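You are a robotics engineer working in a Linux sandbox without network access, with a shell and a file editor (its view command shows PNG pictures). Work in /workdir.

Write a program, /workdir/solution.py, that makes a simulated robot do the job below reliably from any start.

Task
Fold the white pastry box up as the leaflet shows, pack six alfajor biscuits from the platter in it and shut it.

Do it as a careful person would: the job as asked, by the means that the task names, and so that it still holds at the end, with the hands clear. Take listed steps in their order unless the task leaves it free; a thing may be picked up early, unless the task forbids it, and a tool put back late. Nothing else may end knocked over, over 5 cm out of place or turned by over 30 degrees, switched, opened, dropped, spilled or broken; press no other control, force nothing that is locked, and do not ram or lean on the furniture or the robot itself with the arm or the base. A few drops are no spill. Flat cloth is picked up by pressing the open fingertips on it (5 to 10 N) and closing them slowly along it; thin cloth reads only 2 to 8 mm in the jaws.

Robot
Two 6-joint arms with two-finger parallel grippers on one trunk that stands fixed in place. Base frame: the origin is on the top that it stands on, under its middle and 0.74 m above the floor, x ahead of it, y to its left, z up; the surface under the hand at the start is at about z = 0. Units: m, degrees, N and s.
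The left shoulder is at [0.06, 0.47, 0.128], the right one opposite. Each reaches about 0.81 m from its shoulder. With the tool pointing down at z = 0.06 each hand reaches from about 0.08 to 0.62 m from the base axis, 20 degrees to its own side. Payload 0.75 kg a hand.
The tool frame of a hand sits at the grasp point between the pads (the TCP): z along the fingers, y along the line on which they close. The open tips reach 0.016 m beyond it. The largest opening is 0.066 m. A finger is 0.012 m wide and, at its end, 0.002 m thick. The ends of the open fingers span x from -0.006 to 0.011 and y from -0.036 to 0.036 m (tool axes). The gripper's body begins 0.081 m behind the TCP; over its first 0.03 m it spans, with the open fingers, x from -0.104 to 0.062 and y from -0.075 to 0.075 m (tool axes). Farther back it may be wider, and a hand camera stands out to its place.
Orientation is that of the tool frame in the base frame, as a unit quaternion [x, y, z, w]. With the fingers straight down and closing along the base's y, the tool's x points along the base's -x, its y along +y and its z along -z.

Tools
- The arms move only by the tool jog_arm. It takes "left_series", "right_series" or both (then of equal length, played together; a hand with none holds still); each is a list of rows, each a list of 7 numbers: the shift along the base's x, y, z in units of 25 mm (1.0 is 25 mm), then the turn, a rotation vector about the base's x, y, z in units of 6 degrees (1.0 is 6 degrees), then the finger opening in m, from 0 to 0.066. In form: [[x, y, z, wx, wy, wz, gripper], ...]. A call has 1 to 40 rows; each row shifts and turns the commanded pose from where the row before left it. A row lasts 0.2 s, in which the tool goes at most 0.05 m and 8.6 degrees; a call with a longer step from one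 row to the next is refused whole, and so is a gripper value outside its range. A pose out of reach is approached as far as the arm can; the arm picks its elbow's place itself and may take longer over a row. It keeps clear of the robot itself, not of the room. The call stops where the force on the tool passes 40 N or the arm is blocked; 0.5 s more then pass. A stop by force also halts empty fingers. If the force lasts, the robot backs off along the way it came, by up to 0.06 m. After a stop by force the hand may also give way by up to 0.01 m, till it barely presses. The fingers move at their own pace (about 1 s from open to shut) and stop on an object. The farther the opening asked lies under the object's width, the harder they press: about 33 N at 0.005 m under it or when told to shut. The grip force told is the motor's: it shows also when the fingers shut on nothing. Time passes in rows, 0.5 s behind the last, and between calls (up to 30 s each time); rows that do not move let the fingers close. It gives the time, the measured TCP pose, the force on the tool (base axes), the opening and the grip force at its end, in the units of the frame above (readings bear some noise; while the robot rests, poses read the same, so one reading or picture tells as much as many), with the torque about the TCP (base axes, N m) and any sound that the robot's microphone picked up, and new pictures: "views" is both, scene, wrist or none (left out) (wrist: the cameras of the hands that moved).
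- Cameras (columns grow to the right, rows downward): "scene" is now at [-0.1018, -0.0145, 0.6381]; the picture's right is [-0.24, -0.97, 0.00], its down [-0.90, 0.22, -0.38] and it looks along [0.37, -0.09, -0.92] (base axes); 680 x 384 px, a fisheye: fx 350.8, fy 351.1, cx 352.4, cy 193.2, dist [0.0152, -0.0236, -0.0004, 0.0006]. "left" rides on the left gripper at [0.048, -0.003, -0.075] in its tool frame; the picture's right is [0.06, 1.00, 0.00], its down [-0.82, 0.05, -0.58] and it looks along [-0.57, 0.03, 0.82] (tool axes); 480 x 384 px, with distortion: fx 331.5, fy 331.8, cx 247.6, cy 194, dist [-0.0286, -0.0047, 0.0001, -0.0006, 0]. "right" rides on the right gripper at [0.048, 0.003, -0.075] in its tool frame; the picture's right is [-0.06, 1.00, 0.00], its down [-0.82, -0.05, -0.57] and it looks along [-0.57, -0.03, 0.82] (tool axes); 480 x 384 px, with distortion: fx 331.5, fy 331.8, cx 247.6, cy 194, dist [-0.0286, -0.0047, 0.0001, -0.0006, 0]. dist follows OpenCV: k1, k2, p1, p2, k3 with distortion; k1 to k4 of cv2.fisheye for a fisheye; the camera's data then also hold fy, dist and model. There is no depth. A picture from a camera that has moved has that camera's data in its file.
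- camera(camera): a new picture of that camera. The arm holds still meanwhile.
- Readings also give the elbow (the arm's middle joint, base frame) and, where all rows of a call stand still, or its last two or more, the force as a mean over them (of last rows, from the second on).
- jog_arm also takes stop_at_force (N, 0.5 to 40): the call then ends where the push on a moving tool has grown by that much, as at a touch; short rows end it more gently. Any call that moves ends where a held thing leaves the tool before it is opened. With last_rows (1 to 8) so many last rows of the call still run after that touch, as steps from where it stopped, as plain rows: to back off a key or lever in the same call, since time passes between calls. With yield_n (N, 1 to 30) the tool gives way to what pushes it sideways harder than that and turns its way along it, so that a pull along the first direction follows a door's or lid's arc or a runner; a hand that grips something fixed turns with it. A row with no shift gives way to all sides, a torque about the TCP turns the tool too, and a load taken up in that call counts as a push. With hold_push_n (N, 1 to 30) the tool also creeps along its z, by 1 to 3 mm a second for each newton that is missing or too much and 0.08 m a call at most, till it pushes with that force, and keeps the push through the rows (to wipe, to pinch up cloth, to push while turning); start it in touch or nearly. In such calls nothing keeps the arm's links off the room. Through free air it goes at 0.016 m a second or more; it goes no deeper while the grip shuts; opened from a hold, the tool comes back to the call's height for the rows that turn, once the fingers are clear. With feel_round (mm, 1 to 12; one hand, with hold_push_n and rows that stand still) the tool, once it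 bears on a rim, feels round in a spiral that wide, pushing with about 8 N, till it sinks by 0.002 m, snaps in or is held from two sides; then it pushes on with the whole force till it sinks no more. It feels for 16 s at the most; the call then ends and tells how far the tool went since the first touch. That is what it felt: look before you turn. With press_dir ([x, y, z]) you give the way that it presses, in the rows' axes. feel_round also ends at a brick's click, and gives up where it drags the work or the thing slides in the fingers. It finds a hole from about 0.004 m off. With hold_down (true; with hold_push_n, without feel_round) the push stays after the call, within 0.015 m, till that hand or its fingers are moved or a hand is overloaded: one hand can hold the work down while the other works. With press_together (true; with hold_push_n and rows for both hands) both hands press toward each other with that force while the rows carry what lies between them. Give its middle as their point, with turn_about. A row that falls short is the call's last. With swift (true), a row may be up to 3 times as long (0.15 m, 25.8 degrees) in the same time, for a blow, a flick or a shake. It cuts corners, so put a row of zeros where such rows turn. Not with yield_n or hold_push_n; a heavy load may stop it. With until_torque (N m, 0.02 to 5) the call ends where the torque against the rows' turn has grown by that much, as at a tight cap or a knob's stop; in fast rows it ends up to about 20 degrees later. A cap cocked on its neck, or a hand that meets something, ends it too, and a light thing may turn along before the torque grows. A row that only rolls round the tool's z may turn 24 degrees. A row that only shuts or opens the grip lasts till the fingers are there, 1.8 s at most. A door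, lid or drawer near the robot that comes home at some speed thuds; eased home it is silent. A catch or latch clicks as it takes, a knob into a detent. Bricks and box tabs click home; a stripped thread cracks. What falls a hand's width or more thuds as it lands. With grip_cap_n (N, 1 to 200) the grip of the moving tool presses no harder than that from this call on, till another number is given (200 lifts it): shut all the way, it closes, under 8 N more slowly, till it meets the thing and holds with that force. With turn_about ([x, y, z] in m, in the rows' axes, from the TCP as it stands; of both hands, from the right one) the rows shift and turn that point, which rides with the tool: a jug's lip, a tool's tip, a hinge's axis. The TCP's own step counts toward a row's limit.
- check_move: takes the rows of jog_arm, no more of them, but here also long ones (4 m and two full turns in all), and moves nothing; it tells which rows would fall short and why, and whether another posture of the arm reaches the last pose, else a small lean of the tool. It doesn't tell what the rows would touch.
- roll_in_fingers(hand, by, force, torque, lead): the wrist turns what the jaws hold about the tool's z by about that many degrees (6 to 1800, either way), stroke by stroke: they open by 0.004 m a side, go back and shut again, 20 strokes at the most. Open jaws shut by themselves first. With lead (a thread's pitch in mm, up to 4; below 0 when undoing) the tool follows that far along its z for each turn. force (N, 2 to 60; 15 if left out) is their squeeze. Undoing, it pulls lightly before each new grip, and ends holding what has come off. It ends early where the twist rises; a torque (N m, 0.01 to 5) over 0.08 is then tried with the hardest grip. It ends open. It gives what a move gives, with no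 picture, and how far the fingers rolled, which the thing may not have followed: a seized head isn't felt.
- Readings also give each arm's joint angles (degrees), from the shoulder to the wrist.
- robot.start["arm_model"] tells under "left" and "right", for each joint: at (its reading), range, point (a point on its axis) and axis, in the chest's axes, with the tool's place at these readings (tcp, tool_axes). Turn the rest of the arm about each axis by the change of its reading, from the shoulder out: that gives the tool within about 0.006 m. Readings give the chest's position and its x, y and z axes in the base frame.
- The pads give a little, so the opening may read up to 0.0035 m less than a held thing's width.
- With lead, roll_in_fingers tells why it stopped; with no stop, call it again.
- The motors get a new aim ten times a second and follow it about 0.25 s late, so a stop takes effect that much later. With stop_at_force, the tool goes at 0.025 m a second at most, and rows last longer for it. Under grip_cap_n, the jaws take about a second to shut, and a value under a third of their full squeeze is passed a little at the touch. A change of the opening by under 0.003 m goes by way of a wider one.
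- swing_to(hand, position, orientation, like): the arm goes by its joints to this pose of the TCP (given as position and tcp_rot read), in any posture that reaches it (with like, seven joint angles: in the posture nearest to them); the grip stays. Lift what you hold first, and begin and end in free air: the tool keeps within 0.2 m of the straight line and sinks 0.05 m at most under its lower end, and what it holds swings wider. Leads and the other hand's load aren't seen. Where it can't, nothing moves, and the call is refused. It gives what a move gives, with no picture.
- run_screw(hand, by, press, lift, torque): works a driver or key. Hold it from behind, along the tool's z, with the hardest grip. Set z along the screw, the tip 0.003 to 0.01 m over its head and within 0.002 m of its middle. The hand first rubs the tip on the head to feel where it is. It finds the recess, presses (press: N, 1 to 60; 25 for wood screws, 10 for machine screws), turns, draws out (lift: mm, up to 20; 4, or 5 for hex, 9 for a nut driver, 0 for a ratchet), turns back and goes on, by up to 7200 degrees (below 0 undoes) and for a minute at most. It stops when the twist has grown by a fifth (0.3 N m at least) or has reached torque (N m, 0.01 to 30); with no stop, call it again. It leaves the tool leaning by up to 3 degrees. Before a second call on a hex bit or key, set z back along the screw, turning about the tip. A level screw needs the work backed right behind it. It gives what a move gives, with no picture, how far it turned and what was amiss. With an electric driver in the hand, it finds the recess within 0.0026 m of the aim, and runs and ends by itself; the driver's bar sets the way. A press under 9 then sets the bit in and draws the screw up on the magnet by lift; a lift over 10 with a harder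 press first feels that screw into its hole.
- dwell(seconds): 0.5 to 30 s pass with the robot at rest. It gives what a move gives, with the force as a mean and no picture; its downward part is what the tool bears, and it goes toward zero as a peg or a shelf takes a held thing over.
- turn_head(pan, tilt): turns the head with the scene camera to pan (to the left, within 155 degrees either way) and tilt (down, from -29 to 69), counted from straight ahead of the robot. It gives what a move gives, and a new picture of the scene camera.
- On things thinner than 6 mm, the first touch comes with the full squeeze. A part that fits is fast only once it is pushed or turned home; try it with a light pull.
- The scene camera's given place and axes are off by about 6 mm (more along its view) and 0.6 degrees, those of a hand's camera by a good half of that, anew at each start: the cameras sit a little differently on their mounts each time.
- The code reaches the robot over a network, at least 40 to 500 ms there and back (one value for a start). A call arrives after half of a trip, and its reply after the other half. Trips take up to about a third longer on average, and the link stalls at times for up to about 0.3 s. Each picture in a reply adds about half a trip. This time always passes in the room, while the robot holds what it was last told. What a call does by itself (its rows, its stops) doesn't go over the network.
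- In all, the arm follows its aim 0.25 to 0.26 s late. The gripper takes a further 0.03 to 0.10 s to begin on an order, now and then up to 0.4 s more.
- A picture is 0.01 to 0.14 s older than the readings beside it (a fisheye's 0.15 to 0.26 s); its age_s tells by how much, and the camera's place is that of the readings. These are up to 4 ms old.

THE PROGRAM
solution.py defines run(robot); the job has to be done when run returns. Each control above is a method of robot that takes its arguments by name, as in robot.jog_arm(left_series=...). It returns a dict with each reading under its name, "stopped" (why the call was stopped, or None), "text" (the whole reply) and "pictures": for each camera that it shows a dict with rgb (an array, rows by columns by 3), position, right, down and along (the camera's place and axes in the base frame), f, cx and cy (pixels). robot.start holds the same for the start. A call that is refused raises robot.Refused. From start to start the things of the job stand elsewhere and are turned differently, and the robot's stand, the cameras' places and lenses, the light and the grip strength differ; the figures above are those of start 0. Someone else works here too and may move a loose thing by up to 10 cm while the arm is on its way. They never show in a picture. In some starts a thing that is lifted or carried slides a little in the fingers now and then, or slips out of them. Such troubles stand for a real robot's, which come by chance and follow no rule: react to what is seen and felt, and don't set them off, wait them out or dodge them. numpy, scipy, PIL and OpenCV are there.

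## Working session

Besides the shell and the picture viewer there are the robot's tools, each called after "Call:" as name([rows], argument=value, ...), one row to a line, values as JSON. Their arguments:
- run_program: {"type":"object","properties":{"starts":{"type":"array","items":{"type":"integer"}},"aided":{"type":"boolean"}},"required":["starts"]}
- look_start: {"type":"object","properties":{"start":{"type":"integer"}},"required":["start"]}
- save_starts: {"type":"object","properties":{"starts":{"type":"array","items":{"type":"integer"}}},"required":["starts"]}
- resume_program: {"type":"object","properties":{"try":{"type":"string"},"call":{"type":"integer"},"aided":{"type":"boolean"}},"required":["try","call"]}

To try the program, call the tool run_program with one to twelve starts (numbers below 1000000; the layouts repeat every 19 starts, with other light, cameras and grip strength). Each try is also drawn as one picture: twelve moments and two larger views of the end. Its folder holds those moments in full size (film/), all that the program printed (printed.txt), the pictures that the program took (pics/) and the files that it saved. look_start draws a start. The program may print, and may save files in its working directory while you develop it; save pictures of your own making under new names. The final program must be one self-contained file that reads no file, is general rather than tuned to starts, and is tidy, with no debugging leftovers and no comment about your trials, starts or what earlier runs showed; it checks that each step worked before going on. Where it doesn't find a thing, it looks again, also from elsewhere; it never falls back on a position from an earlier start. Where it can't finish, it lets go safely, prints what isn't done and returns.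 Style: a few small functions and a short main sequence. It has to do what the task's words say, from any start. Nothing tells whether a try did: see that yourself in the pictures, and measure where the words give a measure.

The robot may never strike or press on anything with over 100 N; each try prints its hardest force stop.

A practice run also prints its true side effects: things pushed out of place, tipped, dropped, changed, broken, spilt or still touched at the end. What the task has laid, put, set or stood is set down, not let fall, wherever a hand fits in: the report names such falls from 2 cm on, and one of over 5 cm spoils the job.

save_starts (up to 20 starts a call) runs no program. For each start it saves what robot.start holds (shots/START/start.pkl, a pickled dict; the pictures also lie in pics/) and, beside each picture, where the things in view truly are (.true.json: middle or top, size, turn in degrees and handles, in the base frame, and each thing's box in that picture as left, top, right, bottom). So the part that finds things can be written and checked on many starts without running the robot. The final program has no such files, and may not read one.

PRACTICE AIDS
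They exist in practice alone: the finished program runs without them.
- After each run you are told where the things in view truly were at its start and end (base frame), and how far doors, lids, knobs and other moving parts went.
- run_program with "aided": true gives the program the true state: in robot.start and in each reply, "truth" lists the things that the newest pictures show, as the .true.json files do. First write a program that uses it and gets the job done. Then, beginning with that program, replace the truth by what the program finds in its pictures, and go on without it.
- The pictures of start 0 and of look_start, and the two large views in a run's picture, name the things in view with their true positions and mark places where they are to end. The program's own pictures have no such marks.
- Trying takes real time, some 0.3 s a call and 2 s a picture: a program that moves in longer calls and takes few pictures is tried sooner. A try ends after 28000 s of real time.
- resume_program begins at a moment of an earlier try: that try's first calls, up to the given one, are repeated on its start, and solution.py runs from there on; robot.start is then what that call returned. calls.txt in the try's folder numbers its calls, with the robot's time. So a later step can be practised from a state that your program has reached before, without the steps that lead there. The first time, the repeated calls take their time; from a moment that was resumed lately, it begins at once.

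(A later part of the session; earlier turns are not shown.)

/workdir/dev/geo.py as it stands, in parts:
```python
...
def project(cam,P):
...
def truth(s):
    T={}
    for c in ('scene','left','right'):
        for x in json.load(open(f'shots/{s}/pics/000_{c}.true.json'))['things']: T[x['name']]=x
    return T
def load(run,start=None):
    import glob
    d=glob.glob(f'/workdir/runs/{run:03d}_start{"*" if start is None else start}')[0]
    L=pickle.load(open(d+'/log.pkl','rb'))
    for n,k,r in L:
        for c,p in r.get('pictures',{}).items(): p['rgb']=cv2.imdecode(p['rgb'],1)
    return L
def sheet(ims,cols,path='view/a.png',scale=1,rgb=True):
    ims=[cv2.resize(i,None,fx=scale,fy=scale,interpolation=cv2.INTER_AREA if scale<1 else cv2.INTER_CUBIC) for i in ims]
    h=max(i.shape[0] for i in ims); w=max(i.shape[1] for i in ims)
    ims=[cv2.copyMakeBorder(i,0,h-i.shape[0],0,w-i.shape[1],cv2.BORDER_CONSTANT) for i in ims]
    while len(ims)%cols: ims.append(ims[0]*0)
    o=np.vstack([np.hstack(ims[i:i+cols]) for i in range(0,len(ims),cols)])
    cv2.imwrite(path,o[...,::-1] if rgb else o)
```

```bash
cd /workdir; cat dev/ops2.py; cat dev/e9.py; cat dev/e13.py; cat dev/logwrap.py; cat dev/mk.sh; cat dev/show.sh; cat dev/chk.py
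```

```text
def dirv(a): return np.array([cs(a),sn(a)])
def lidpts(b,t,fl):
    h=np.array([66.8,1.5])+50*dirv(b); c=h+122.5*dirv(b+t); return h,c,c+42*dirv(b+t+fl)
def behind(G,b,t,s,tilt,N=0,gap=0):
    "closed fingers of K against the outside of the lid"
    h,c,e=lidpts(b,t,0); face=max(107-tilt,b+t); p=c-(122.5-s)*dirv(face); n=dirv(face+90); p=p-n*(3.5+gap); X=G.box
    return to(X.W(0,*p),G.ori((0,-1),tilt,(0,1),(-1,0)),0,f=X.B@[0,*(N*n)])
def flap(G,top):
    F,K,X=G.F,G.K,G.box
    n='lid flap'; G.hold(F,0,155,g=0,lean=31,force=26,aside=-.01)
    for P in (20,22,26):
        G.peel(K,n,42,P,3,36,(-1,0),tilt=14,g=30)
        if X.ang[n]>4 or FAKE: break
    G.fold(K,n,42,G.ori((0,-1),30,(0,1),(-1,0)),top); G.up(K); G.up(F)
def backwall(G):
    F,K,X=G.F,G.K,G.box; at=lambda *a,**k:behind(G,*a,**k); fl=X.ang['lid flap']
    G.hold(F,0,-6,g=0,lean=25,aside=-.01,force=22)
    def grip(b,t,be,g,out=0):
        c=lidpts(b,t,0)[1]; return to(X.W(0,*(c+(20+out)*dirv(b+t+be))),G.ori((0,-1),90-b-t-be,(0,1),(-1,0)),g)
    G.over(K,*grip(0,0,fl,26,30)[:3]); G.go(K,grip(0,0,fl,26)); G.go(K,grip(0,0,fl,0)[:4]+(4,),tag='grip')
    for k in (.25,.5,.75,1): G.go(K,*[grip(46*u,18*u,fl-8*u,0) for u in k-np.array([2,1,0])/12],v=15,tag=f'lift {k}')
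    G.go(K,*[grip(21+25*u,6+12*u,fl-8*u,0) for u in (.8,.6,.4,.2,0)],tag='down'); G.go(K,grip(21,6,fl,26)[:4]+(3,),grip(21,6,fl,26,32),tag='off')
    b,t=X.ang['back wall'],X.ang['lid']
    if FAKE: b,t=21,6
    G.go(K,to(X.W(0,235,135)),to(X.W(0,262,75),at(b,t,60,53)[1],0),at(b,t,68,53,gap=18),at(b,t,66,53,gap=4),tag='in')
    for v in ((33,6,64,56,2),(45,9,62,58,2),(58,10,62,55,3),(72,11,62,52,4),(84,12,62,50,5),(90,12,62,50,6)):
        G.go(K,at(*v),v=10,tag=f'{v}',views='scene' if v[0]==90 else None)
    for v in ((75,10,62,50),(60,7,62,54),(45,3,62,58),(36,0,62,58)): G.go(K,at(*v,gap=2),v=15,tag=f'{v}')
    G.up(F)
def pack(G):
    F,K,X=G.F,G.K,G.box
    r=G.robot.camera(camera='scene'); B=[np.array(x['centre'][:2])*1000 for x in (G.robot.truth if FAKE else r['truth']) if x['name'].startswith('alfajor')] if not FAKE else [np.array([224.,169])]*6
    say(np.array(B))
    for b,(x,y,yaw,tilt) in zip(B,((-54,27,0,10),(54,27,0,-10),(-54,-23,0,10),(54,-23,0,-10),(0,27,30,0),(0,-23,30,0))):
        T=G.ori((1,0),0,(1,0),(0,1))
        G.over(F,[*b,42],T,58,z=66); G.go(F,to([*b,14],n=3),free=True,tag='at')
        G.go(F,to(g=0,n=1),grip_cap_n=3.5,tag='grip'); say(G.last['left_grip_force'])
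        T=G.ori((-1,0),tilt,(cs(yaw),sn(yaw)),(0,1)); p=X.W(x,y,9.5+abs(tilt)*.3)
        G.over(F,p+22*UP,T,0,z=66); G.go(F,to(p,n=4),free=True,tag='in')
        G.go(F,to(g=46,n=1),to(n=1),to(p-T[:,2]*22,n=2),to(p-T[:,2]*56),tag='out')
    G.go(F,to(g=44),grip_cap_n=200)
    r=G.robot.camera(camera='scene'); say(np.array([X.B.T@(np.array(x['centre'])*1000-X.c) for x in r['truth'] if x['name'].startswith('alfajor')]))
def shut(G):
    F,K,X=G.F,G.K,G.box; c0=X.c.copy(); B0=X.B; W=lambda *p:c0+B0@np.array(p,float)
    def at(b,t,s,tilt,N=0,gap=0):
        h=lidpts(b,t,0)[0]; n=dirv(max(107-tilt,b+t)+90); p=h+s*dirv(b+t)-n*(1.5+gap+(2 if b+t+tilt<180 else 0))+33*dirv(-tilt)
        return to(W(0,*p),G.ori((0,-1),tilt,(0,1),(-1,0)),66,f=B0@[0,*(N*n)])
    def both(t,N=2):
        low=np.array([68.5,42]); h=lidpts(90,t,0)[0]+1.5*dirv(t); d=dirv(90+t); k=(low-h)@d; s=k+np.sqrt(k*k+66**2-(low-h)@(low-h)); v=h+s*d-low
        tilt=np.degrees(np.arctan2(v[1],-v[0]))
        return to(W(0,*(low+v/2)),G.ori((0,-1),tilt,(0,1),(-1,0)),66,f=B0@[0,*(N*dirv(180+t))],n=2)
    T=G.ori((0,1),45,(1,0),(0,1)); p=W(0,-60,57)
    G.over(F,p+8*UP,T,44,z=80); G.go(F,to(p,n=2),to(f=-22*UP),tag='stop')
    b,t=41,3
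    G.go(K,at(b,t,66,59,gap=10)[:4]+(4,),at(b,t,62,59))
    for v in ((58,8,62,59,2),(72,12,62,59,3),(84,16,62,56,4),(90,24,61,52,4),(90,38,61,47,3),(90,48,60,42,3)): G.go(K,at(*v),v=10,tag=f'{v}')
    G.go(K,both(55),tag='both')
    T=G.ori((0,1),55,(1,0),(0,1))
    def on(t,be,r=24,N=0,gap=0):
        c=lidpts(90,t,0)[1]; n=dirv(180+t+be); return to(W(0,*(c+r*dirv(90+t+be)-n*(3+gap))),T,44,f=B0@[0,*(N*n)],n=2)
    fl=X.ang['lid flap']
    G.go(F,to(n=2),to(W(0,-95,70)),to(W(0,-100,125),T),on(55,fl,r=32,gap=10),tag='off',views='scene')
    for t,be,N,r in ((55,fl,0,32),(55,68,2,31),(55,85,4,29),(58,100,5,27),(64,102,5,26),(70,102,5,25),(74,100,5,24)):
        G.play({F:F.line(on(t,be,r=r,N=N)),K:K.line(both(t))},tag=f'tuck {t}')
    G.go(F,to(F.pose()[0]+B0@[0,-25,12],n=3),tag='off',views='scene')
    for t in (80,85,91): G.go(K,both(t,5),tag='down')
    G.go(K,to(n=3),tag='press')
    G.up(K,100); G.look(); G.away(K); G.up(F,100); G.away(F); G.look(); G.robot.dwell(seconds=10); G.look()
def run(robot):
    G,X,W,F,K=setup(robot)
    G.away(F); G.away(K)
    for i in range(2): G.drag(K,(238,-140),180,g=40)
    G.away(K); G.look()
    sides(G,161); ears(G); front(G)
def run(robot):
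    G,X,W,F,K=setup(robot)
    X.ang.update(dict.fromkeys(['left side','right side','left front ear','left back ear','right front ear','right back ear','front wall','wall top','inner wall','left lid wing','right lid wing'],90))
    if FAKE: X.c=np.array([242,-32,0.]); X.yaw=180
    X.truth(robot.start)
    G.away(F); G.away(K)
    flap(G,98); backwall(G); shut(G)

class _Log:
    def __init__(s,robot):
        s._r=robot; s.start=robot.start; s.Refused=robot.Refused; s.log=[('start',{},robot.start)]
    def __getattr__(s,name):
        f=getattr(s._r,name)
        def g(**k):
            r=f(**k); s.log.append((name,k,r)); return r
        return g
_run=run
def run(robot):
    import pickle, traceback
    w=_Log(robot)
    globals()['_W']=w
    try: _run(w)
    except Exception: traceback.print_exc(file=__import__('sys').stdout)
    finally:
        def slim(r):
            r=dict(r)
            if 'pictures' in r: r['pictures']={c:{**p,'rgb':cv2.imencode('.png',np.ascontiguousarray(p['rgb']))[1]} for c,p in r['pictures'].items()}
            return r
        pickle.dump([(n,k,slim(r)) for n,k,r in w.log],open('log.pkl','wb'))
        if '_TXT' in globals(): open('log.txt','w').write('\n'.join(_TXT)+'\n')
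cd /workdir; cat dev/core.py dev/box.py dev/chk.py "$@" dev/logwrap.py > solution.py; python3 -m py_compile solution.py
d=$(ls -dt /workdir/runs/* | head -1); echo $d; cut -c1-${1:-230} $d/log.txt
# development only: clearance checks of planned paths
from scipy.spatial import cKDTree
def _bx(x,y,z,st=12):
    g=[np.linspace(a,b,max(2,int(abs(b-a)/st)+2)) for a,b in (x,y,z)]; P=np.stack(np.meshgrid(*g,indexing='ij'),-1).reshape(-1,3)
    return P[(np.isin(P[:,0],x))|(np.isin(P[:,1],y))|(np.isin(P[:,2],z))]
_BODY=np.vstack([_bx((-28,35),(-75,75),(-81,-111)),_bx((-30,30),(-36,36),(-111,-225)),_bx((-104,-28),(-22,22),(-81,-135)),_bx((38,62),(-10,10),(-66,-88))])
def _fing(g):
    o=[]
    for z in np.linspace(16,-80,25):
        f=lambda *v:np.interp(-z,[-16,40,80],v)
        o+=[(x,s*(g/2+y),z) for s in(-1,1) for x in (f(-1.5,-12,-23),f(10,21,33)) for y in (f(0,4.5,9),f(2,18,30))]
    return np.array(o)
def _cloud(a,q,g):
    p,R,P,A=chain(a.side,q); t=np.linspace(0,1,16)[:,None]; d=unit(P[3]-P[2]); u=unit(np.cross(d,[0,0,1])); v=np.cross(d,u)
    arm=np.vstack([P[2]+(P[3]-P[2])*t+30*w for w in (u,-u,v,-v)])
    return np.vstack([_BODY@R.T+p,arm]),_fing(g)@R.T+p
_RECT={None:(-89,89,-66,66),'front wall':(-90,90,-116,-66),'inner wall':(-86,86,-172,-123),'back wall':(-89,89,67,117),'lid':(-85,85,117,239),'lid flap':(-80,80,239,281)}
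for _n,_s in (('left',-1),('right',1)):
    _o=lambda a,b:tuple(sorted((a*_s,b*_s)))
    _RECT.update({_n+' side':(*_o(89,139),-63,63),_n+' front ear':(*_o(92,137),-121,-63),_n+' back ear':(*_o(92,137),63,122),_n+' lid wing':(*_o(85,127),140,225)})
_LIM=np.radians([[-175,175],[-104,70],[-88,88],[-175,175],[-105,126],[-175,175]])
def check(G,paths,free=False):
    n=max(map(len,paths.values())); worst={}
    def note(k,v,lim,i):
        if v<lim and v<worst.get(k,(1e9,))[0]: worst[k]=(v,i)
    last={a:a.q for a in (G.L,G.R)}
    for i in range(n):
        C=[]
        for a in (G.L,G.R):
            if a in paths: p,R,g,_=paths[a][min(i,len(paths[a])-1)]; q=ik(a.side,p-R@TIP,R,None)
            else: q,g=a.q,a.g
            b,f=_cloud(a,q,g); C.append(np.vstack([b,f])); k=a.name[0]
            if a not in paths: continue
            note(k+' jump',-np.degrees(abs(q-last[a]).max()),-20,i); last[a]=q
            note(k+' reach',606-np.linalg.norm(chain(a.side,q)[2][3]-[60,470*a.side,128]),25,i); note(k+' q5',np.degrees(q[4]),18,i)
            m=np.degrees(np.minimum(q-_LIM[:,0],_LIM[:,1]-q)); note(k+f' lim{m.argmin()+1}',m.min(),4,i)
            note(k+' table',b[:,2].min(),20,i)
            note(k+' pole',(np.hypot(b[:,0]+.16*b[:,2],b[:,1])-28).min(),15,i)
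            if hasattr(G,'box'):
                for nm,(x0,x1,y0,y1) in _RECT.items():
                    R,t=G.box.tf(nm); l=(b-t)@R; d=np.linalg.norm(l-np.clip(l,[x0,y0,0],[x1,y1,3]),axis=1).min(); note(f'{k} {nm}',d,10,i)
                    if free and i>2 and R[2,2]<.99:
                        l=(f-t)@R; note(f'{k} finger {nm}',np.linalg.norm(l-np.clip(l,[x0,y0,0],[x1,y1,3]),axis=1).min(),4,i)
        note('hands',cKDTree(C[0]).query(C[1])[0].min(),20,i)
    if worst: say('   !!',', '.join(f'{k} {v:.0f}@{i}/{n}' for k,(v,i) in worst.items()))
    return worst
```

```bash
cd /workdir; cat dev/geo.py; cat dev/fit0.py; cat dev/fit1.py; cat dev/fing.py; cat dev/fake.py; cat dev/sheet.py; ls shots/0 shots/0/pics; cat shots/0/pics/000_scene.true.json | head -c 3000; ls runs | tail -5; ls runs/041*
```

```text
import numpy as np, cv2, pickle, json
def project(cam,P):
    P=np.asarray(P,float); d=P-np.asarray(cam['position'])
    x,y,z=d@np.asarray(cam['right']),d@np.asarray(cam['down']),d@np.asarray(cam['along'])
    k=cam['dist']
    if cam['model']=='fisheye':
        r=np.hypot(x,y)+1e-12; t=np.arctan2(r,z); s=t*(1+k[0]*t**2+k[1]*t**4+k[2]*t**6+k[3]*t**8)/r
        a,b=x*s,y*s
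    else:
        x=x/z;y=y/z; r2=x*x+y*y; s=1+k[0]*r2+k[1]*r2**2+k[4]*r2**3
        a=x*s+2*k[2]*x*y+k[3]*(r2+2*x*x); b=y*s+k[2]*(r2+2*y*y)+2*k[3]*x*y
    return np.stack([cam['f']*a+cam['cx'],cam['fy']*b+cam['cy']],-1)
def truth(s):
    T={}
    for c in ('scene','left','right'):
        for x in json.load(open(f'shots/{s}/pics/000_{c}.true.json'))['things']: T[x['name']]=x
    return T
def load(run,start=None):
    import glob
    d=glob.glob(f'/workdir/runs/{run:03d}_start{"*" if start is None else start}')[0]
    L=pickle.load(open(d+'/log.pkl','rb'))
    for n,k,r in L:
        for c,p in r.get('pictures',{}).items(): p['rgb']=cv2.imdecode(p['rgb'],1)
    return L
def sheet(ims,cols,path='view/a.png',scale=1,rgb=True):
    ims=[cv2.resize(i,None,fx=scale,fy=scale,interpolation=cv2.INTER_AREA if scale<1 else cv2.INTER_CUBIC) for i in ims]
    h=max(i.shape[0] for i in ims); w=max(i.shape[1] for i in ims)
    ims=[cv2.copyMakeBorder(i,0,h-i.shape[0],0,w-i.shape[1],cv2.BORDER_CONSTANT) for i in ims]
    while len(ims)%cols: ims.append(ims[0]*0)
    o=np.vstack([np.hstack(ims[i:i+cols]) for i in range(0,len(ims),cols)])
    cv2.imwrite(path,o[...,::-1] if rgb else o)
import sys; sys.path.insert(0,'dev')
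from geo import *
from scipy.spatial.transform import Rotation as Rot
from scipy.optimize import least_squares
from scipy.ndimage import map_coordinates
np.set_printoptions(suppress=True,linewidth=200,precision=2)
half=np.array([(0,-170),(31,-170),(33,-173),(65,-173),(67,-170),(84,-170),(85,-123),(85,-116.5),(89,-116.5),(89,-66.5),(91,-66.5),(91,-121),(128,-121),(137,-103),(139,-63),(139,63),(137,100),(128,118),(91,118),(91,66.5),(88,66.5),(88,117),(85,117),(86,120),(108,137),(120,152),(127,170),(127,212),(90,229),(85,231),(85,239),(80,239),(70,280),(0,280)],float)
slot=np.array([(31,-63),(67,-63),(67,-59),(31,-59)],float)
def edges(half,slot):
    E=[(half[i],half[i+1]) for i in range(len(half)-1)]+[(slot[(i+1)%4],slot[i]) for i in range(4)]
    m=np.array([-1,1])
    return E+[(b*m,a*m) for a,b in E]
def samples(E,step=3):
    P=[];N=[];I=[]
    for i,(a,b) in enumerate(E):
        l=np.linalg.norm(b-a)
        if l<2.5: continue
        n=max(1,int(l/step)); t=(np.arange(n)+.5)/n
        P+=list(a+t[:,None]*(b-a)); N+=[np.array([(b-a)[1],-(b-a)[0]])/l]*n; I+=[(i,x) for x in t]
    return np.array(P),np.array(N),np.array(I)
c=np.array([0.25,-0.077,0.0]);a=np.radians(174)
RB=np.array([[np.cos(a),-np.sin(a),0],[np.sin(a),np.cos(a),0],[0,0,1]])
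def W(P,z=0.003): return np.concatenate([P/1000,np.full(P.shape[:-1]+(1,),z)],-1)@RB.T+c
def moved(p,x):
    R=Rot.from_rotvec(x[3:]).as_matrix(); q=dict(p); q['position']=p['position']+x[:3]
    for k in('right','down','along'): q[k]=R@p[k]
    return q
def match(p,q,P,N,rad):
    g=p['g']; w=W(P); u=project(q,w); u2=project(q,W(P+np.c_[-N[:,1],N[:,0]]*0.5)); t=u2-u; t/=np.linalg.norm(t,axis=1)[:,None]
    n=np.c_[t[:,1],-t[:,0]]; n*=np.sign(((project(q,W(P+N*.5))-u)*n).sum(1))[:,None]
    d=(w-q['position']); ok=(d@q['along']>0.6*np.linalg.norm(d,axis=1))&(u[:,0]>3)&(u[:,0]<476)&(u[:,1]>3)&(u[:,1]<380)
    s=np.arange(-rad,rad+.01,.25); S=u[:,None]+s[None,:,None]*n[:,None]
    f=lambda im,S: map_coordinates(im,[S[...,1],S[...,0]],order=1,mode='nearest')
    gr=f(g,S-n[:,None]*.7)-f(g,S+n[:,None]*.7)
    gr*=f(p['w'],S-n[:,None]*2.5)>.5; gr*=f(p['fm'],S)<.01
    k=gr.argmax(1); ok&=(gr.max(1)>12)&(k>0)&(k<len(s)-1)&(f(p['fm'],u)<.01)
    return ok,u+s[k,None]*n,n
def prep(p):
    im=cv2.GaussianBlur(p['rgb'].astype(np.float32),(0,0),0.7); p['g']=im[...,2]
    p['w']=((im[...,2]/(im[...,0]+1)>0.85)&(im[...,2]>90)).astype(np.float32)
    m=np.zeros((384,480),np.uint8)
    cv2.fillPoly(m,[np.array([(0,155),(150,108),(165,160),(85,384),(0,384)]),np.array([(480,160),(372,108),(350,160),(440,384),(480,384)])],1); p['fm']=m.astype(np.float32)
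def fit(p,P,N,x,rads):
    for rad in rads:
        ok,m,n=match(p,moved(p,x),P,N,rad)
        r=least_squares(lambda x:np.r_[((project(moved(p,x),W(P[ok]))-m[ok])*n[ok]).sum(1),x[:3]/.01,x[3:]/.05],x,loss='cauchy',f_scale=max(.7,rad/4),x_scale=.01); x=r.x
    return x,ok.sum(),np.median(abs(r.fun))
if __name__=='__main__':
    L=load(6); PP=[p for n,k,r in L[1:] for c_,p in r.get('pictures',{}).items() if c_!='scene']
    for p in PP: prep(p)
    P,N,I=samples(edges(half,slot)); X=[]
    for p in PP:
        x,n,e=fit(p,P,N,np.zeros(6),(25,20,15,10,6,4,3)); X.append(x); print((x[:3]*1000),np.degrees(x[3:]),n,round(e,2))
    pickle.dump(X,open('dev/X6.pkl','wb'))
    Xg,Yg=np.meshgrid(np.arange(-150,150,.25),np.arange(290,-185,-.25)); G=W(np.stack([Xg,Yg],-1)); acc=0; ws=0
    for p,x in zip(PP,X):
        q=moved(p,x); uv=project(q,G).astype(np.float32); d=G-q['position']; r=np.linalg.norm(d,axis=-1)
        w=cv2.remap(1-p['fm'],uv[...,0],uv[...,1],1)*(d@q['along']>.6*r)*(-d[...,2]/r**2)**4
        im=cv2.remap(p['rgb'],uv[...,0],uv[...,1],2).astype(np.float32); im*=200/np.median(p['rgb'][p['w']>0],0)
        acc=acc+im*w[...,None]; ws=ws+w
    acc=acc+acc[:,::-1]; ws=ws+ws[:,::-1]
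    o=np.clip(acc/(ws[...,None]+1e-9),0,255).astype(np.uint8)
    for a_,b_ in edges(half,slot): cv2.line(o,(int((a_[0]+150)*4),int((290-a_[1])*4)),(int((b_[0]+150)*4),int((290-b_[1])*4)),(255,0,0),1)
    o=o[:,600:]; sheet([o[:950],o[950:]],2)
import sys; sys.path.insert(0,'dev')
from fit0 import *; from kin import *
L=load(6); X=pickle.load(open('dev/X6.pkl','rb'))
D=[(c_,p,r) for n,k,r in L[1:] for c_,p in r.get('pictures',{}).items() if c_!='scene']
names='iw_y tab_y tab0 tab1 tab2 tab3 iw_x0 iw_x1 fw_y fw_x ear_x0 fe_y fe_cx fe_cy ear_x1 side_x be_cy be_cx be_y bw_x bw_y lid_x w0y w1x w1y w2x w2y w3x w3y w4y w5y fl_x0 fl_x1 fl_y s0 s1 s2 s3'.split()
v0=np.array([-169.4,-172.4,31,33,65,67,84,85,-116.5,89,91,-121.6,126,-101,137,139.4,100,127,119.2,88,117,85,120,103,131,117,148,127,170,214,231,80,70,281.3,31,67,-61.5,-57.5])
def shape(v):
    g=type('g',(),dict(zip(names,v)))
    half=np.array([(0,g.iw_y),(g.tab0,g.iw_y),(g.tab1,g.tab_y),(g.tab2,g.tab_y),(g.tab3,g.iw_y),(g.iw_x0,g.iw_y),(g.iw_x1,-123.4),(g.iw_x1,g.fw_y),(g.fw_x,g.fw_y),(g.fw_x,-66.5),(g.ear_x0,-66.5),(g.ear_x0,g.fe_y),(g.fe_cx,g.fe_y),(g.ear_x1,g.fe_cy),(g.ear_x1,-63.2),(g.side_x,-63.2),(g.side_x,63.2),(g.ear_x1,63.2),(g.ear_x1,g.be_cy),(g.be_cx,g.be_y),(g.ear_x0,g.be_y),(g.ear_x0,66.5),(g.bw_x,66.5),(g.bw_x,g.bw_y),(g.lid_x,g.bw_y),(g.lid_x,g.w0y),(g.w1x,g.w1y),(g.w2x,g.w2y),(g.w3x,g.w3y),(g.w3x,g.w4y),(g.lid_x,g.w5y),(g.lid_x,239.3),(g.fl_x0,239.3),(g.fl_x1,g.fl_y),(0,g.fl_y)])
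    slot=np.array([(g.s0,g.s2),(g.s1,g.s2),(g.s1,g.s3),(g.s0,g.s3)])
    return half,slot
def cam(c_,p,r,x):
    side=1 if c_=='left' else -1; q=from_reading(side,r[c_+'_joint angles'])
    a,A=fk(side,q); b,B=fk(side,q+x[:6]); o=dict(p)
    o['position']=b+B@(A.T@(p['position']-a)+x[6:9]); M=B@Rot.from_rotvec(x[9:12]).as_matrix()@A.T
    for k in('right','down','along'): o[k]=M@p[k]
    return o
for c_,p,r in D: prep(p)
n=len(D); nv=len(v0)
def cams(x): return [moved(cam(c_,p,r,x[nv+(c_=='left')*12:][:12]),x[nv+24+6*i:][:6]) for i,(c_,p,r) in enumerate(D)]
x=np.r_[v0,np.zeros(24+6*n)]
C=[moved(p,xx) for (c_,p,r),xx in zip(D,X)]
from scipy.sparse import lil_matrix
for rad in (8,7,5,3,2.5):
    P,N,I=samples(edges(*shape(x[:nv])),4); M=[match(p,q,P,N,rad) for (c_,p,r),q in zip(D,C)]
    def res(x):
        E=np.array(edges(*shape(x[:nv]))); e=E[I[:,0].astype(int)]; w=W(e[:,0]+I[:,1:]*(e[:,1]-e[:,0]))
        o=[((project(q,w[ok])-m[ok])*nn[ok]).sum(1) for q,(ok,m,nn) in zip(cams(x),M)]
        o=np.concatenate(o); global last; last=o; o=o*wt
        sv=np.array([.05 if k in('tab_y','side_x','fl_y') else 3 for k in names])
        return np.r_[o,(x[:nv]-v0)/sv,x[nv:nv+24]/np.tile([.03]*6+[.003]*3+[.006]*3,2),x[nv+24:]/np.tile([.002]*3+[.01]*3,n)]
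    if rad==8:
        for k,s in ((0,-1),(12,1)): x[nv+k+5]=np.radians(3.3 if s<0 else -2.1)
    wt=1
    for it in range(5):
        if it or rad<8: res(x); wt=1/np.sqrt(1+(last/(rad/4))**2)
        r0=res(x); J=np.array([(res(x+np.eye(len(x))[i]*1e-6)-r0)/1e-6 for i in range(len(x))]).T
        x=x-np.linalg.lstsq(J,r0,rcond=None)[0]
    C=cams(x); print(rad,np.median(abs(res(x))))
print(dict(zip(names,x[:nv].round(1).tolist())))
for k in (0,12): y=x[nv+k:][:12]; print(np.degrees(y[:6]),y[6:9]*1000,np.degrees(y[9:]))
for i,((c_,p,r),q) in enumerate(zip(D,C)):
    y=x[nv+24+6*i:][:6]; R=Rot.from_quat(r[c_+'_tcp_rot']).as_matrix()
    d=np.array(r[c_+'_position'])-p['position']; tip=y[:3]+np.cross(y[3:],d)
    A=np.array([p[k] for k in('right','down','along')]); B=np.array([q[k] for k in('right','down','along')])
    print(c_,'resid tcp',tip*1000,np.degrees(y[3:]),'total',(q['position']+B.T@A@d-r[c_+'_position'])*1000,r[c_+'_wrist_force'])
pickle.dump([{k:v for k,v in q.items() if k not in('rgb','g','w','fm')} for q in C],open('dev/C6.pkl','wb'))
import sys; sys.path.insert(0,'dev')
from geo import *; from kin import *
from scipy.optimize import least_squares
np.set_printoptions(suppress=True,linewidth=200,precision=2)
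def corners(rgb):
    g=cv2.resize(cv2.GaussianBlur(rgb.astype(np.float32).mean(2),(0,0),.6),None,fx=4,fy=4,interpolation=cv2.INTER_CUBIC)
    out=[]
    for s,x0 in ((1,70),(-1,320)):
        w=g[80*4:200*4,x0*4:(x0+130)*4]; t=(np.percentile(w,12)+np.percentile(w,60))/2
        n,lab,st,_=cv2.connectedComponentsWithStats((w<t).astype(np.uint8)); k=1+st[1:,4].argmax()
        c=max(cv2.findContours((lab==k).astype(np.uint8),0,1)[0],key=len)[:,0].astype(float); c=(c+.5)/4-.5+[x0,80]
        a=c[(c@[s*.7,-1]).argmax()]; b=c[(c@[s,.12]).argmax()]
        da=np.linalg.norm(c-a,axis=1); db=np.linalg.norm(c-b,axis=1); l=np.linalg.norm(a-b)
        def line(m):
            q=c[m]; u=np.linalg.svd(q-q.mean(0))[2][1]; return np.r_[u,-u@q.mean(0)]
        l0=line((da>8)&(da<40)&((c-a)@[s,0]<-7)&(c[:,1]<a[1]+22)); l1=line((da>4)&(db>4)&(da+db<l+2)); l2=line((db>5)&(db<45)&(c[:,1]>b[1]+3)&(abs(c[:,0]-b[0])<.7*(c[:,1]-b[1])))
        for m in (l0,l2): v=np.cross(m,l1); out.append(v[:2]/v[2])
    return np.array(out)
if __name__=='__main__':
    D=[]
    for s in range(19):
        d=pickle.load(open(f'shots/{s}/start.pkl','rb'))
        for n in ('left','right'):
            p=dict(d['pictures'][n]); sg=1 if n=='left' else -1
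            p.update(position=np.array([.048,-.003*sg,-.0745]),right=np.array([.0595*sg,.9982,0]),along=np.array([-.5735,.0342*sg,.8185])); p['down']=np.cross(p['along'],p['right'])
            try: c=corners(p['rgb'])
            except Exception as e: print(s,n,'fail'); continue
            if 24<np.linalg.norm(c[0]-c[1])<36 and 24<np.linalg.norm(c[2]-c[3])<36: D.append((s,n,p,c))
    def pts(x): return np.array([[x[1],-x[3],x[2]],[x[0],-33,x[2]],[x[1],x[3],x[2]],[x[0],33,x[2]]])/1000
    def cam(p,y):
        q=dict(p); q['position']=p['position']+y[:3]/1000; R=Rot.from_rotvec(y[3:6],degrees=True).as_matrix()
        for k in('right','down','along'): q[k]=R@p[k]
        return q
    def res(x): return np.concatenate([np.r_[(project(cam(p,x[4+6*i:][:6]),pts(x))-c).ravel()/.3,x[4+6*i:][:6]/[2,2,2,.25,.25,.25]] for i,(s,n,p,c) in enumerate(D)])
    r=least_squares(res,np.r_[-4,8,16,33,np.zeros(6*len(D))],loss='soft_l1'); print(len(D),r.x[:4]); Y=r.x[4:].reshape(-1,6)
    print(Y.std(0),r.fun.reshape(len(D),-1)[:,:8].std(0)*.3)
    for (s,n,p,c),y in zip(D,Y):
        if s in(0,1,12): print(s,n,y,c.ravel())
"offline stand-in for the robot: follows commands; used to check clearances of a plan"
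import sys,os,pickle,importlib.util,numpy as np
os.environ['FAKE']='1'
spec=importlib.util.spec_from_file_location('sol','/workdir/solution.py'); S=importlib.util.module_from_spec(spec); spec.loader.exec_module(S)
class Fake:
    Refused=RuntimeError
    def __init__(s,start):
        s.start=start; s.r={k:v for k,v in start.items() if k!='pictures'}; s.first=True
        s.cmd={n:(np.array(start[n+'_position'])*1000,S.Rot.from_quat(start[n+'_tcp_rot']).as_matrix()) for n in ('left','right')}
    def jog_arm(s,**k):
        r=s.r=dict(s.r); r['truth']=[]; r['stopped']=None
        for n,sd in (('left',1),('right',-1)):
            if n+'_series' in k:
                p,R=s.cmd[n]
                for w in k[n+'_series']: p=p+25*np.array(w[:3]); R=S.turn(np.radians(w[3:6])*6)@R
                s.cmd[n]=p,R; q=S.ik(sd,p,R,None); p,R=S.fk(sd,q+S.sag(sd,q)[0]); N=len(k[n+'_series'])
                r[n+'_position']=p/1000; r[n+'_tcp_rot']=S.Rot.from_matrix(R).as_quat(); r[n+'_grip_width']=w[6]
        r['time']+=.2*N+.7; return r
    def turn_head(s,**k): return {**s.r,'truth':s.truth}
    def __getattr__(s,n): return lambda **k:{**s.r,'truth':[]}
import geo
st=int(sys.argv[1]) if len(sys.argv)>1 else 12
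f=Fake(pickle.load(open(f'/workdir/shots/{st}/start.pkl','rb'))); f.truth=list(geo.truth(st).values())
os.chdir('/tmp'); S.run(f)
L=S._TXT
for i,l in enumerate(L):
    if '!!' in l: print(l,'  <<',L[i+1][:40] if i+1<len(L) else '')
print(L[-1][:200],'time',f.r['time'])
import pickle, numpy as np, cv2, json
ims=[]
for s in range(19):
    d=pickle.load(open(f'shots/{s}/start.pkl','rb'))
    im=d['pictures']['scene']['rgb'][:,:,::-1].copy()
    cv2.putText(im,str(s),(10,30),0,1,(0,0,255),2)
    ims.append(im)
    t=json.load(open(f'shots/{s}/pics/000_scene.true.json'))['things']
    b=[x for x in t if x['name']=='white pastry box']
    p=[x for x in t if x['name']=='platter']
    lid=[x for x in t if x['name'].endswith('front wall') or x['name'].endswith('back wall')]
    n=len([x for x in t if 'alfajor' in x['name']])
    print(s,[(x['centre'],x['size'],x['yaw']) for x in b],[(x['centre'],x['size'],x['yaw']) for x in p],[(x['name'][17:],x['centre']) for x in lid],n,d['head pan, tilt'],np.round(d['pictures']['scene']['position'],3))
ims.append(ims[0]*0)
for k in range(0,20,6):
    g=ims[k:k+6]
    while len(g)<6: g.append(ims[0]*0)
    cv2.imwrite(f'view/sheet{k}.png',np.vstack([np.hstack(g[i:i+2]) for i in (0,2,4)]))
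shots/0:
pics
start.pkl

shots/0/pics:
000_left.json
000_left.png
000_left.true.json
000_right.json
000_right.png
000_right.true.json
000_scene.json
000_scene.png
000_scene.true.json
{"time_s": 0.0, "things": [{"name": "white pastry box", "centre": [0.152, -0.103, 0.002], "size": [0.178, 0.133, 0.003], "yaw": 86.0, "tilt": 0, "foot_top_z": [0.0, 0.003], "box": [315, 156, 416, 232]}, {"name": "alfajor biscuit", "centre": [0.182, 0.134, 0.017], "size": [0.041, 0.041, 0.018], "yaw": 107.0, "tilt": 0, "foot_top_z": [0.008, 0.026], "box": [235, 193, 256, 215]}, {"name": "white pastry box inside", "top": [0.15, -0.102, 0.003], "size": [0.151, 0.096], "yaw": 86.0}, {"name": "alfajor biscuit", "centre": [0.098, 0.199, 0.017], "size": [0.041, 0.041, 0.018], "yaw": -103.0, "tilt": 0, "foot_top_z": [0.008, 0.026], "box": [209, 240, 232, 263]}, {"name": "alfajor biscuit", "centre": [0.107, 0.125, 0.017], "size": [0.041, 0.041, 0.018], "yaw": -153.0, "tilt": 0, "foot_top_z": [0.008, 0.026], "box": [243, 227, 267, 250]}, {"name": "alfajor biscuit", "centre": [0.247, 0.217, 0.017], "size": [0.041, 0.041, 0.018], "yaw": 57.0, "tilt": 0, "foot_top_z": [0.008, 0.026], "box": [194, 174, 214, 195]}, {"name": "alfajor biscuit", "centre": [0.256, 0.143, 0.017], "size": [0.041, 0.041, 0.018], "yaw": 7.0, "tilt": 0, "foot_top_z": [0.008, 0.026], "box": [226, 161, 246, 183]}, {"name": "alfajor biscuit", "centre": [0.173, 0.208, 0.017], "size": [0.041, 0.041, 0.018], "yaw": 157.0, "tilt": 0, "foot_top_z": [0.008, 0.026], "box": [201, 206, 223, 228]}, {"name": "white pastry box right front ear", "centre": [0.252, 0.004, 0.002], "handles": [[0.275, -0.002, 0.002]], "moves": "turns", "axis": [-0.07, -1.0, 0.0], "pivot": [0.223, 0.007, 0.002], "now": -0.0, "shut_open": [90.0, 0.0], "box": [290, 147,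 314, 175]}, {"name": "white pastry box wall top", "centre": [0.271, -0.112, 0.002], "moves": "turns", "axis": [-0.07, -1.0, 0.0], "pivot": [0.268, -0.111, 0.002], "now": -0.0, "shut_open": [90.0, 0.0], "box": [314, 133, 393, 148]}, {"name": "white pastry box inner wall", "centre": [0.299, -0.114, 0.002], "handles": [[0.316, -0.115, 0.002]], "moves": "turns", "axis": [-0.07, -1.0, 0.0], "pivot": [0.275, -0.112, 0.002], "now": -0.0, "shut_open": [90.0, 0.0], "box": [312, 115, 393, 145]}, {"name": "white pastry box front wall", "centre": [0.243, -0.109, 0.002], "moves": "turns", "axis": [-0.07, -1.0, 0.0], "pivot": [0.218, -0.108, 0.002], "now": -0.0, "shut_open": [90.0, 0.0], "box": [312, 134, 401, 170]}, {"name": "white pastry box right side", "centre": [0.16, 0.011, 0.002], "moves": "turns", "axis": [1.0, -0.07, 0.0], "pivot": [0.158, -0.014, 0.002], "now": -0.0, "shut_open": [90.0, 0.0], "box": [292, 171, 326, 235]}, {"name": "platter", "centre": [0.177, 0.171, 0.006], "size": [0.15, 0.225, 0.011], "yaw": 97.0, "tilt": 0, "foot_top_z": [0.0, 0.011], "box": [187, 153, 281, 280]}, {"name": "white pastry box left front ear", "centre": [0.235, -0.223, 0.002], "handles": [[0.259, -0.215, 0.002]], "moves": "turns", "axis": [-0.07, -1.0, 0.0], "pivot": [0.206, -0.222, 0.002], "now": -0.0, "shut_open": [90.0, 0.0], "box": [396, 130, 422, 156]}, {"name": "white pastry037_start12
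038_start12
039_start12
040_start12
041_start12
calls.txt
film
film.png
log.pkl
log.txt
pics
printed.txt
solution.py
```

View /workdir/start0/pics/000_scene.png

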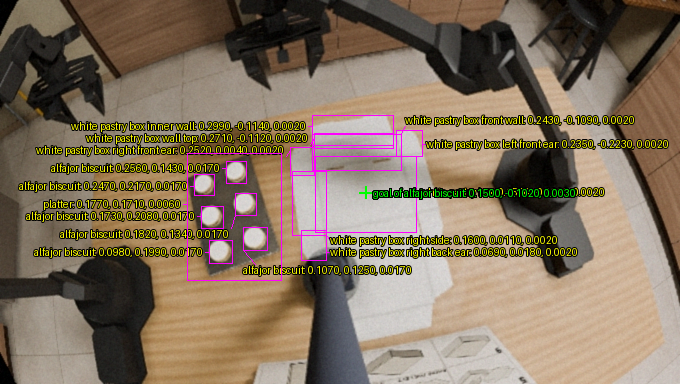

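```bash
cd /workdir; cat > /tmp/a.py <<'E'
import sys; sys.path.insert(0,'dev')
from geo import *
for run in range(27,42):
    try: L=load(run)
    except Exception as e: print(run,'none'); continue
    o=[]
    for i,(n,k,r) in enumerate(L):
        for c,p in r.get('pictures',{}).items():
            o.append(f'{i}{c[0]}')
    print(run,len(L),' '.join(o))
print({k:(v if k!='rgb' else 0) for k,v in L[0][2]['pictures']['scene'].items()}); print([k for k in L[-1][2]])
E
python3 /tmp/a.py
```

```text
27 29 0s 1s 10s 25s
28 21 0s 1s
29 30 0s 1s 24s 24r 24l 29s
30 34 0s 1s 28s 28r 28l 33s
31 28 0s 1s 22s 22r 22l 27s
32 66 0s 1s 14s 65s
33 19 0s 1s 18s
34 24 0s 1s 22s
35 26 0s 1s
36 42 0s 1s 32s 41s
37 37 0s 1s
38 60 0s 1s 35s 51s 57s
39 109 0s 1s 35s 41s 79s 90s 97s 106s 108s
40 72 0s 1s 35s 51s 59s 65s 69s 71s
41 72 0s 1s 35s 51s 59s 65s 69s 71s
{'position': array([-0.1018, -0.0211,  0.6396]), 'right': array([-0.3402, -0.9404,  0.    ]), 'down': array([-0.8591,  0.3108, -0.4067]), 'along': array([ 0.3824, -0.1383, -0.9136]), 'f': 350.8, 'cx': 352.4, 'cy': 193.2, 'fy': 351.1, 'dist': array([ 0.0152, -0.0236, -0.0004,  0.0006]), 'model': 'fisheye', 'age_s': 0.202, 'rgb': 0}
['stopped', 'text', 'taken', 'truth', 'pictures']
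```

```bash
cd /workdir; cat > /tmp/a.py <<'E'
import sys; sys.path.insert(0,'dev')
from geo import *
ims=[]
for run,i in ((27,1),(27,10),(27,25),(29,29),(31,27),(32,65),(39,108),(41,59),(41,71)):
    L=load(run); im=L[i][2]['pictures']['scene']['rgb']; ims.append(im[60:260,230:490])
sheet(ims,3,scale=2)
E
python3 /tmp/a.py
```

```text
(no output)
```

View /workdir/view/a.png

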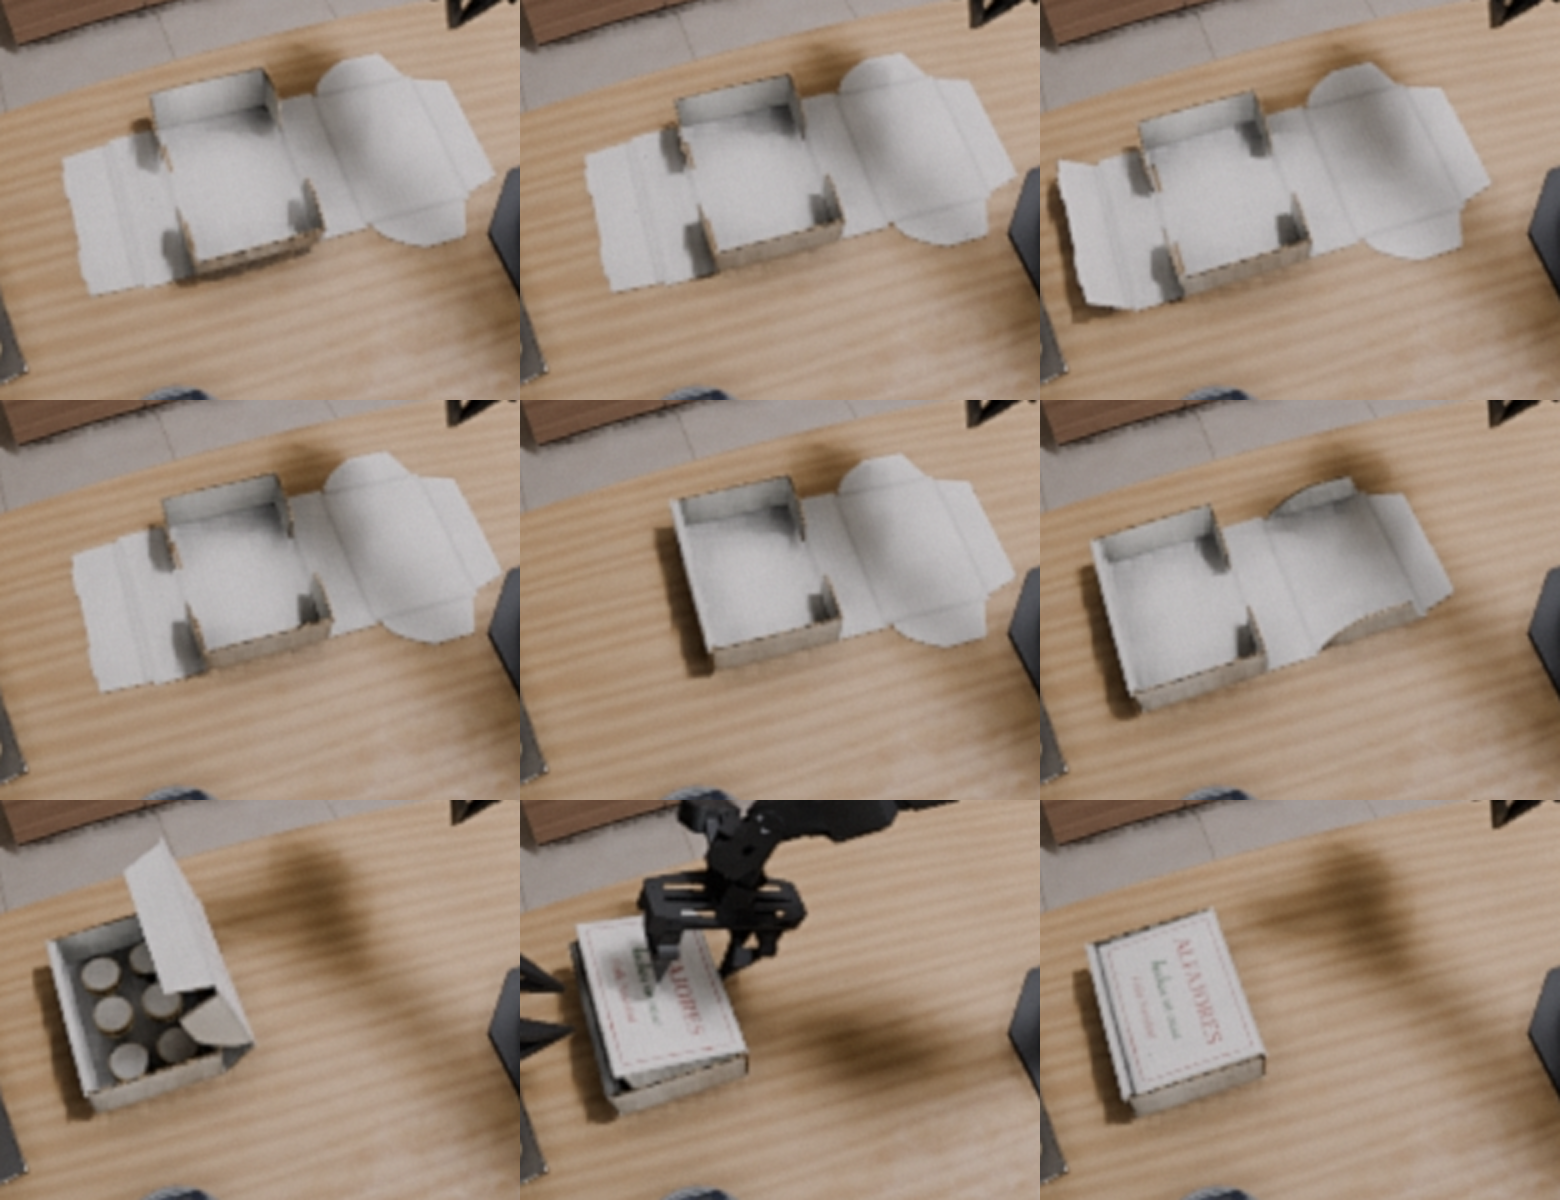

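```bash
cd /workdir; cat > /tmp/a.py <<'E'
import sys; sys.path.insert(0,'dev')
from geo import *
np.set_printoptions(suppress=True,linewidth=200,precision=0)
ims=[]
for s in range(19):
    T=[x for c in('scene',) for x in json.load(open(f'shots/{s}/pics/000_{c}.true.json'))['things']]
    p=[x for x in T if x['name']=='platter'][0]; a=np.radians(p['yaw']); R=np.array([[np.cos(a),-np.sin(a)],[np.sin(a),np.cos(a)]])
    B=np.array([(np.array(x['centre'][:2])-p['centre'][:2])@R*1000 for x in T if 'alfajor' in x['name']])
    d=pickle.load(open(f'shots/{s}/start.pkl','rb'))
    oth={x['name']:x.get('centre') for x in truth(s).values() if not any(w in x['name'] for w in('alfajor','platter','pastry'))}
    print(s,p['centre'],p['yaw'],len(B),abs(B).max(0),oth,np.array(d['left_position'])*1000,np.array(d['right_position'])*1000,d['head pan, tilt'])
    c=d['pictures']['scene']; X,Y=np.meshgrid(np.arange(600,-300,-3.),np.arange(600,-600,-3.),indexing='ij')
    uv=project(c,np.stack([X,Y,0*X],-1)/1000).astype(np.float32); im=cv2.remap(c['rgb'],uv[...,0],uv[...,1],1)
    sg=-1 if s in(13,18) else 1
    cv2.rectangle(im,(int((600-sg*32)/3),int((600-377)/3)),(int((600+sg*421)/3),int((600-99)/3)),(255,0,0),1); cv2.putText(im,str(s),(5,20),0,.7,(255,255,0),2); ims.append(im)
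sheet(ims,4)
E
python3 /tmp/a.py
```

```text
0 [0.177, 0.171, 0.006] 97.0 6 [37. 75.] {} [322. 358. 257.] [290.  -2. 222.] [-14.0, 67.4]
1 [0.194, 0.191, 0.006] 97.0 6 [37. 75.] {} [309. 402. 257.] [ 396. -470.  205.] [20.7, 68.8]
2 [0.232, 0.188, 0.006] 95.0 6 [38. 75.] {} [282. 310. 348.] [ 396. -470.  204.] [-11.2, 59.0]
3 [0.175, 0.164, 0.006] 102.0 6 [38. 75.] {} [284. 212. 302.] [289. -12. 222.] [4.0, 57.6]
4 [0.166, 0.173, 0.006] 81.0 6 [37. 76.] {} [296. 297. 321.] [ 396. -470.  204.] [-6.3, 68.8]
5 [0.172, 0.163, 0.006] 66.0 6 [37. 76.] {} [311. 280. 322.] [290.  -8. 222.] [-29.5, 62.7]
6 [0.188, 0.194, 0.006] 88.0 6 [38. 75.] {} [332. 433. 340.] [ 396. -470.  205.] [-16.3, 68.8]
7 [0.19, 0.223, 0.006] 88.0 6 [38. 76.] {} [368. 435. 278.] [ 396. -470.  205.] [26.5, 68.8]
8 [0.204, 0.219, 0.006] 83.0 6 [38. 75.] {} [315. 315. 269.] [290.  -6. 223.] [-8.6, 54.2]
9 [0.191, 0.234, 0.006] 91.0 6 [37. 76.] {} [387. 427. 298.] [ 396. -470.  205.] [25.1, 68.8]
10 [0.174, 0.17, 0.006] 80.0 6 [38. 75.] {} [375. 356. 288.] [289. -24. 222.] [32.1, 65.8]
11 [0.205, 0.228, 0.006] 83.0 6 [38. 75.] {} [380. 426. 257.] [ 396. -471.  204.] [27.6, 68.5]
12 [0.22, 0.206, 0.006] 96.0 6 [37. 76.] {} [289. 439. 257.] [ 396. -470.  205.] [23.6, 68.8]Traceback (most recent call last):
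  File "/tmp/a.py", line 7, in <module>
    p=[x for x in T if x['name']=='platter'][0]; a=np.radians(p['yaw']); R=np.array([[np.cos(a),-np.sin(a)],[np.sin(a),np.cos(a)]])
      ~~~~~~~~~~~~~~~~~~~~~~~~~~~~~~~~~~~~~~^^^
IndexError: list index out of range
```

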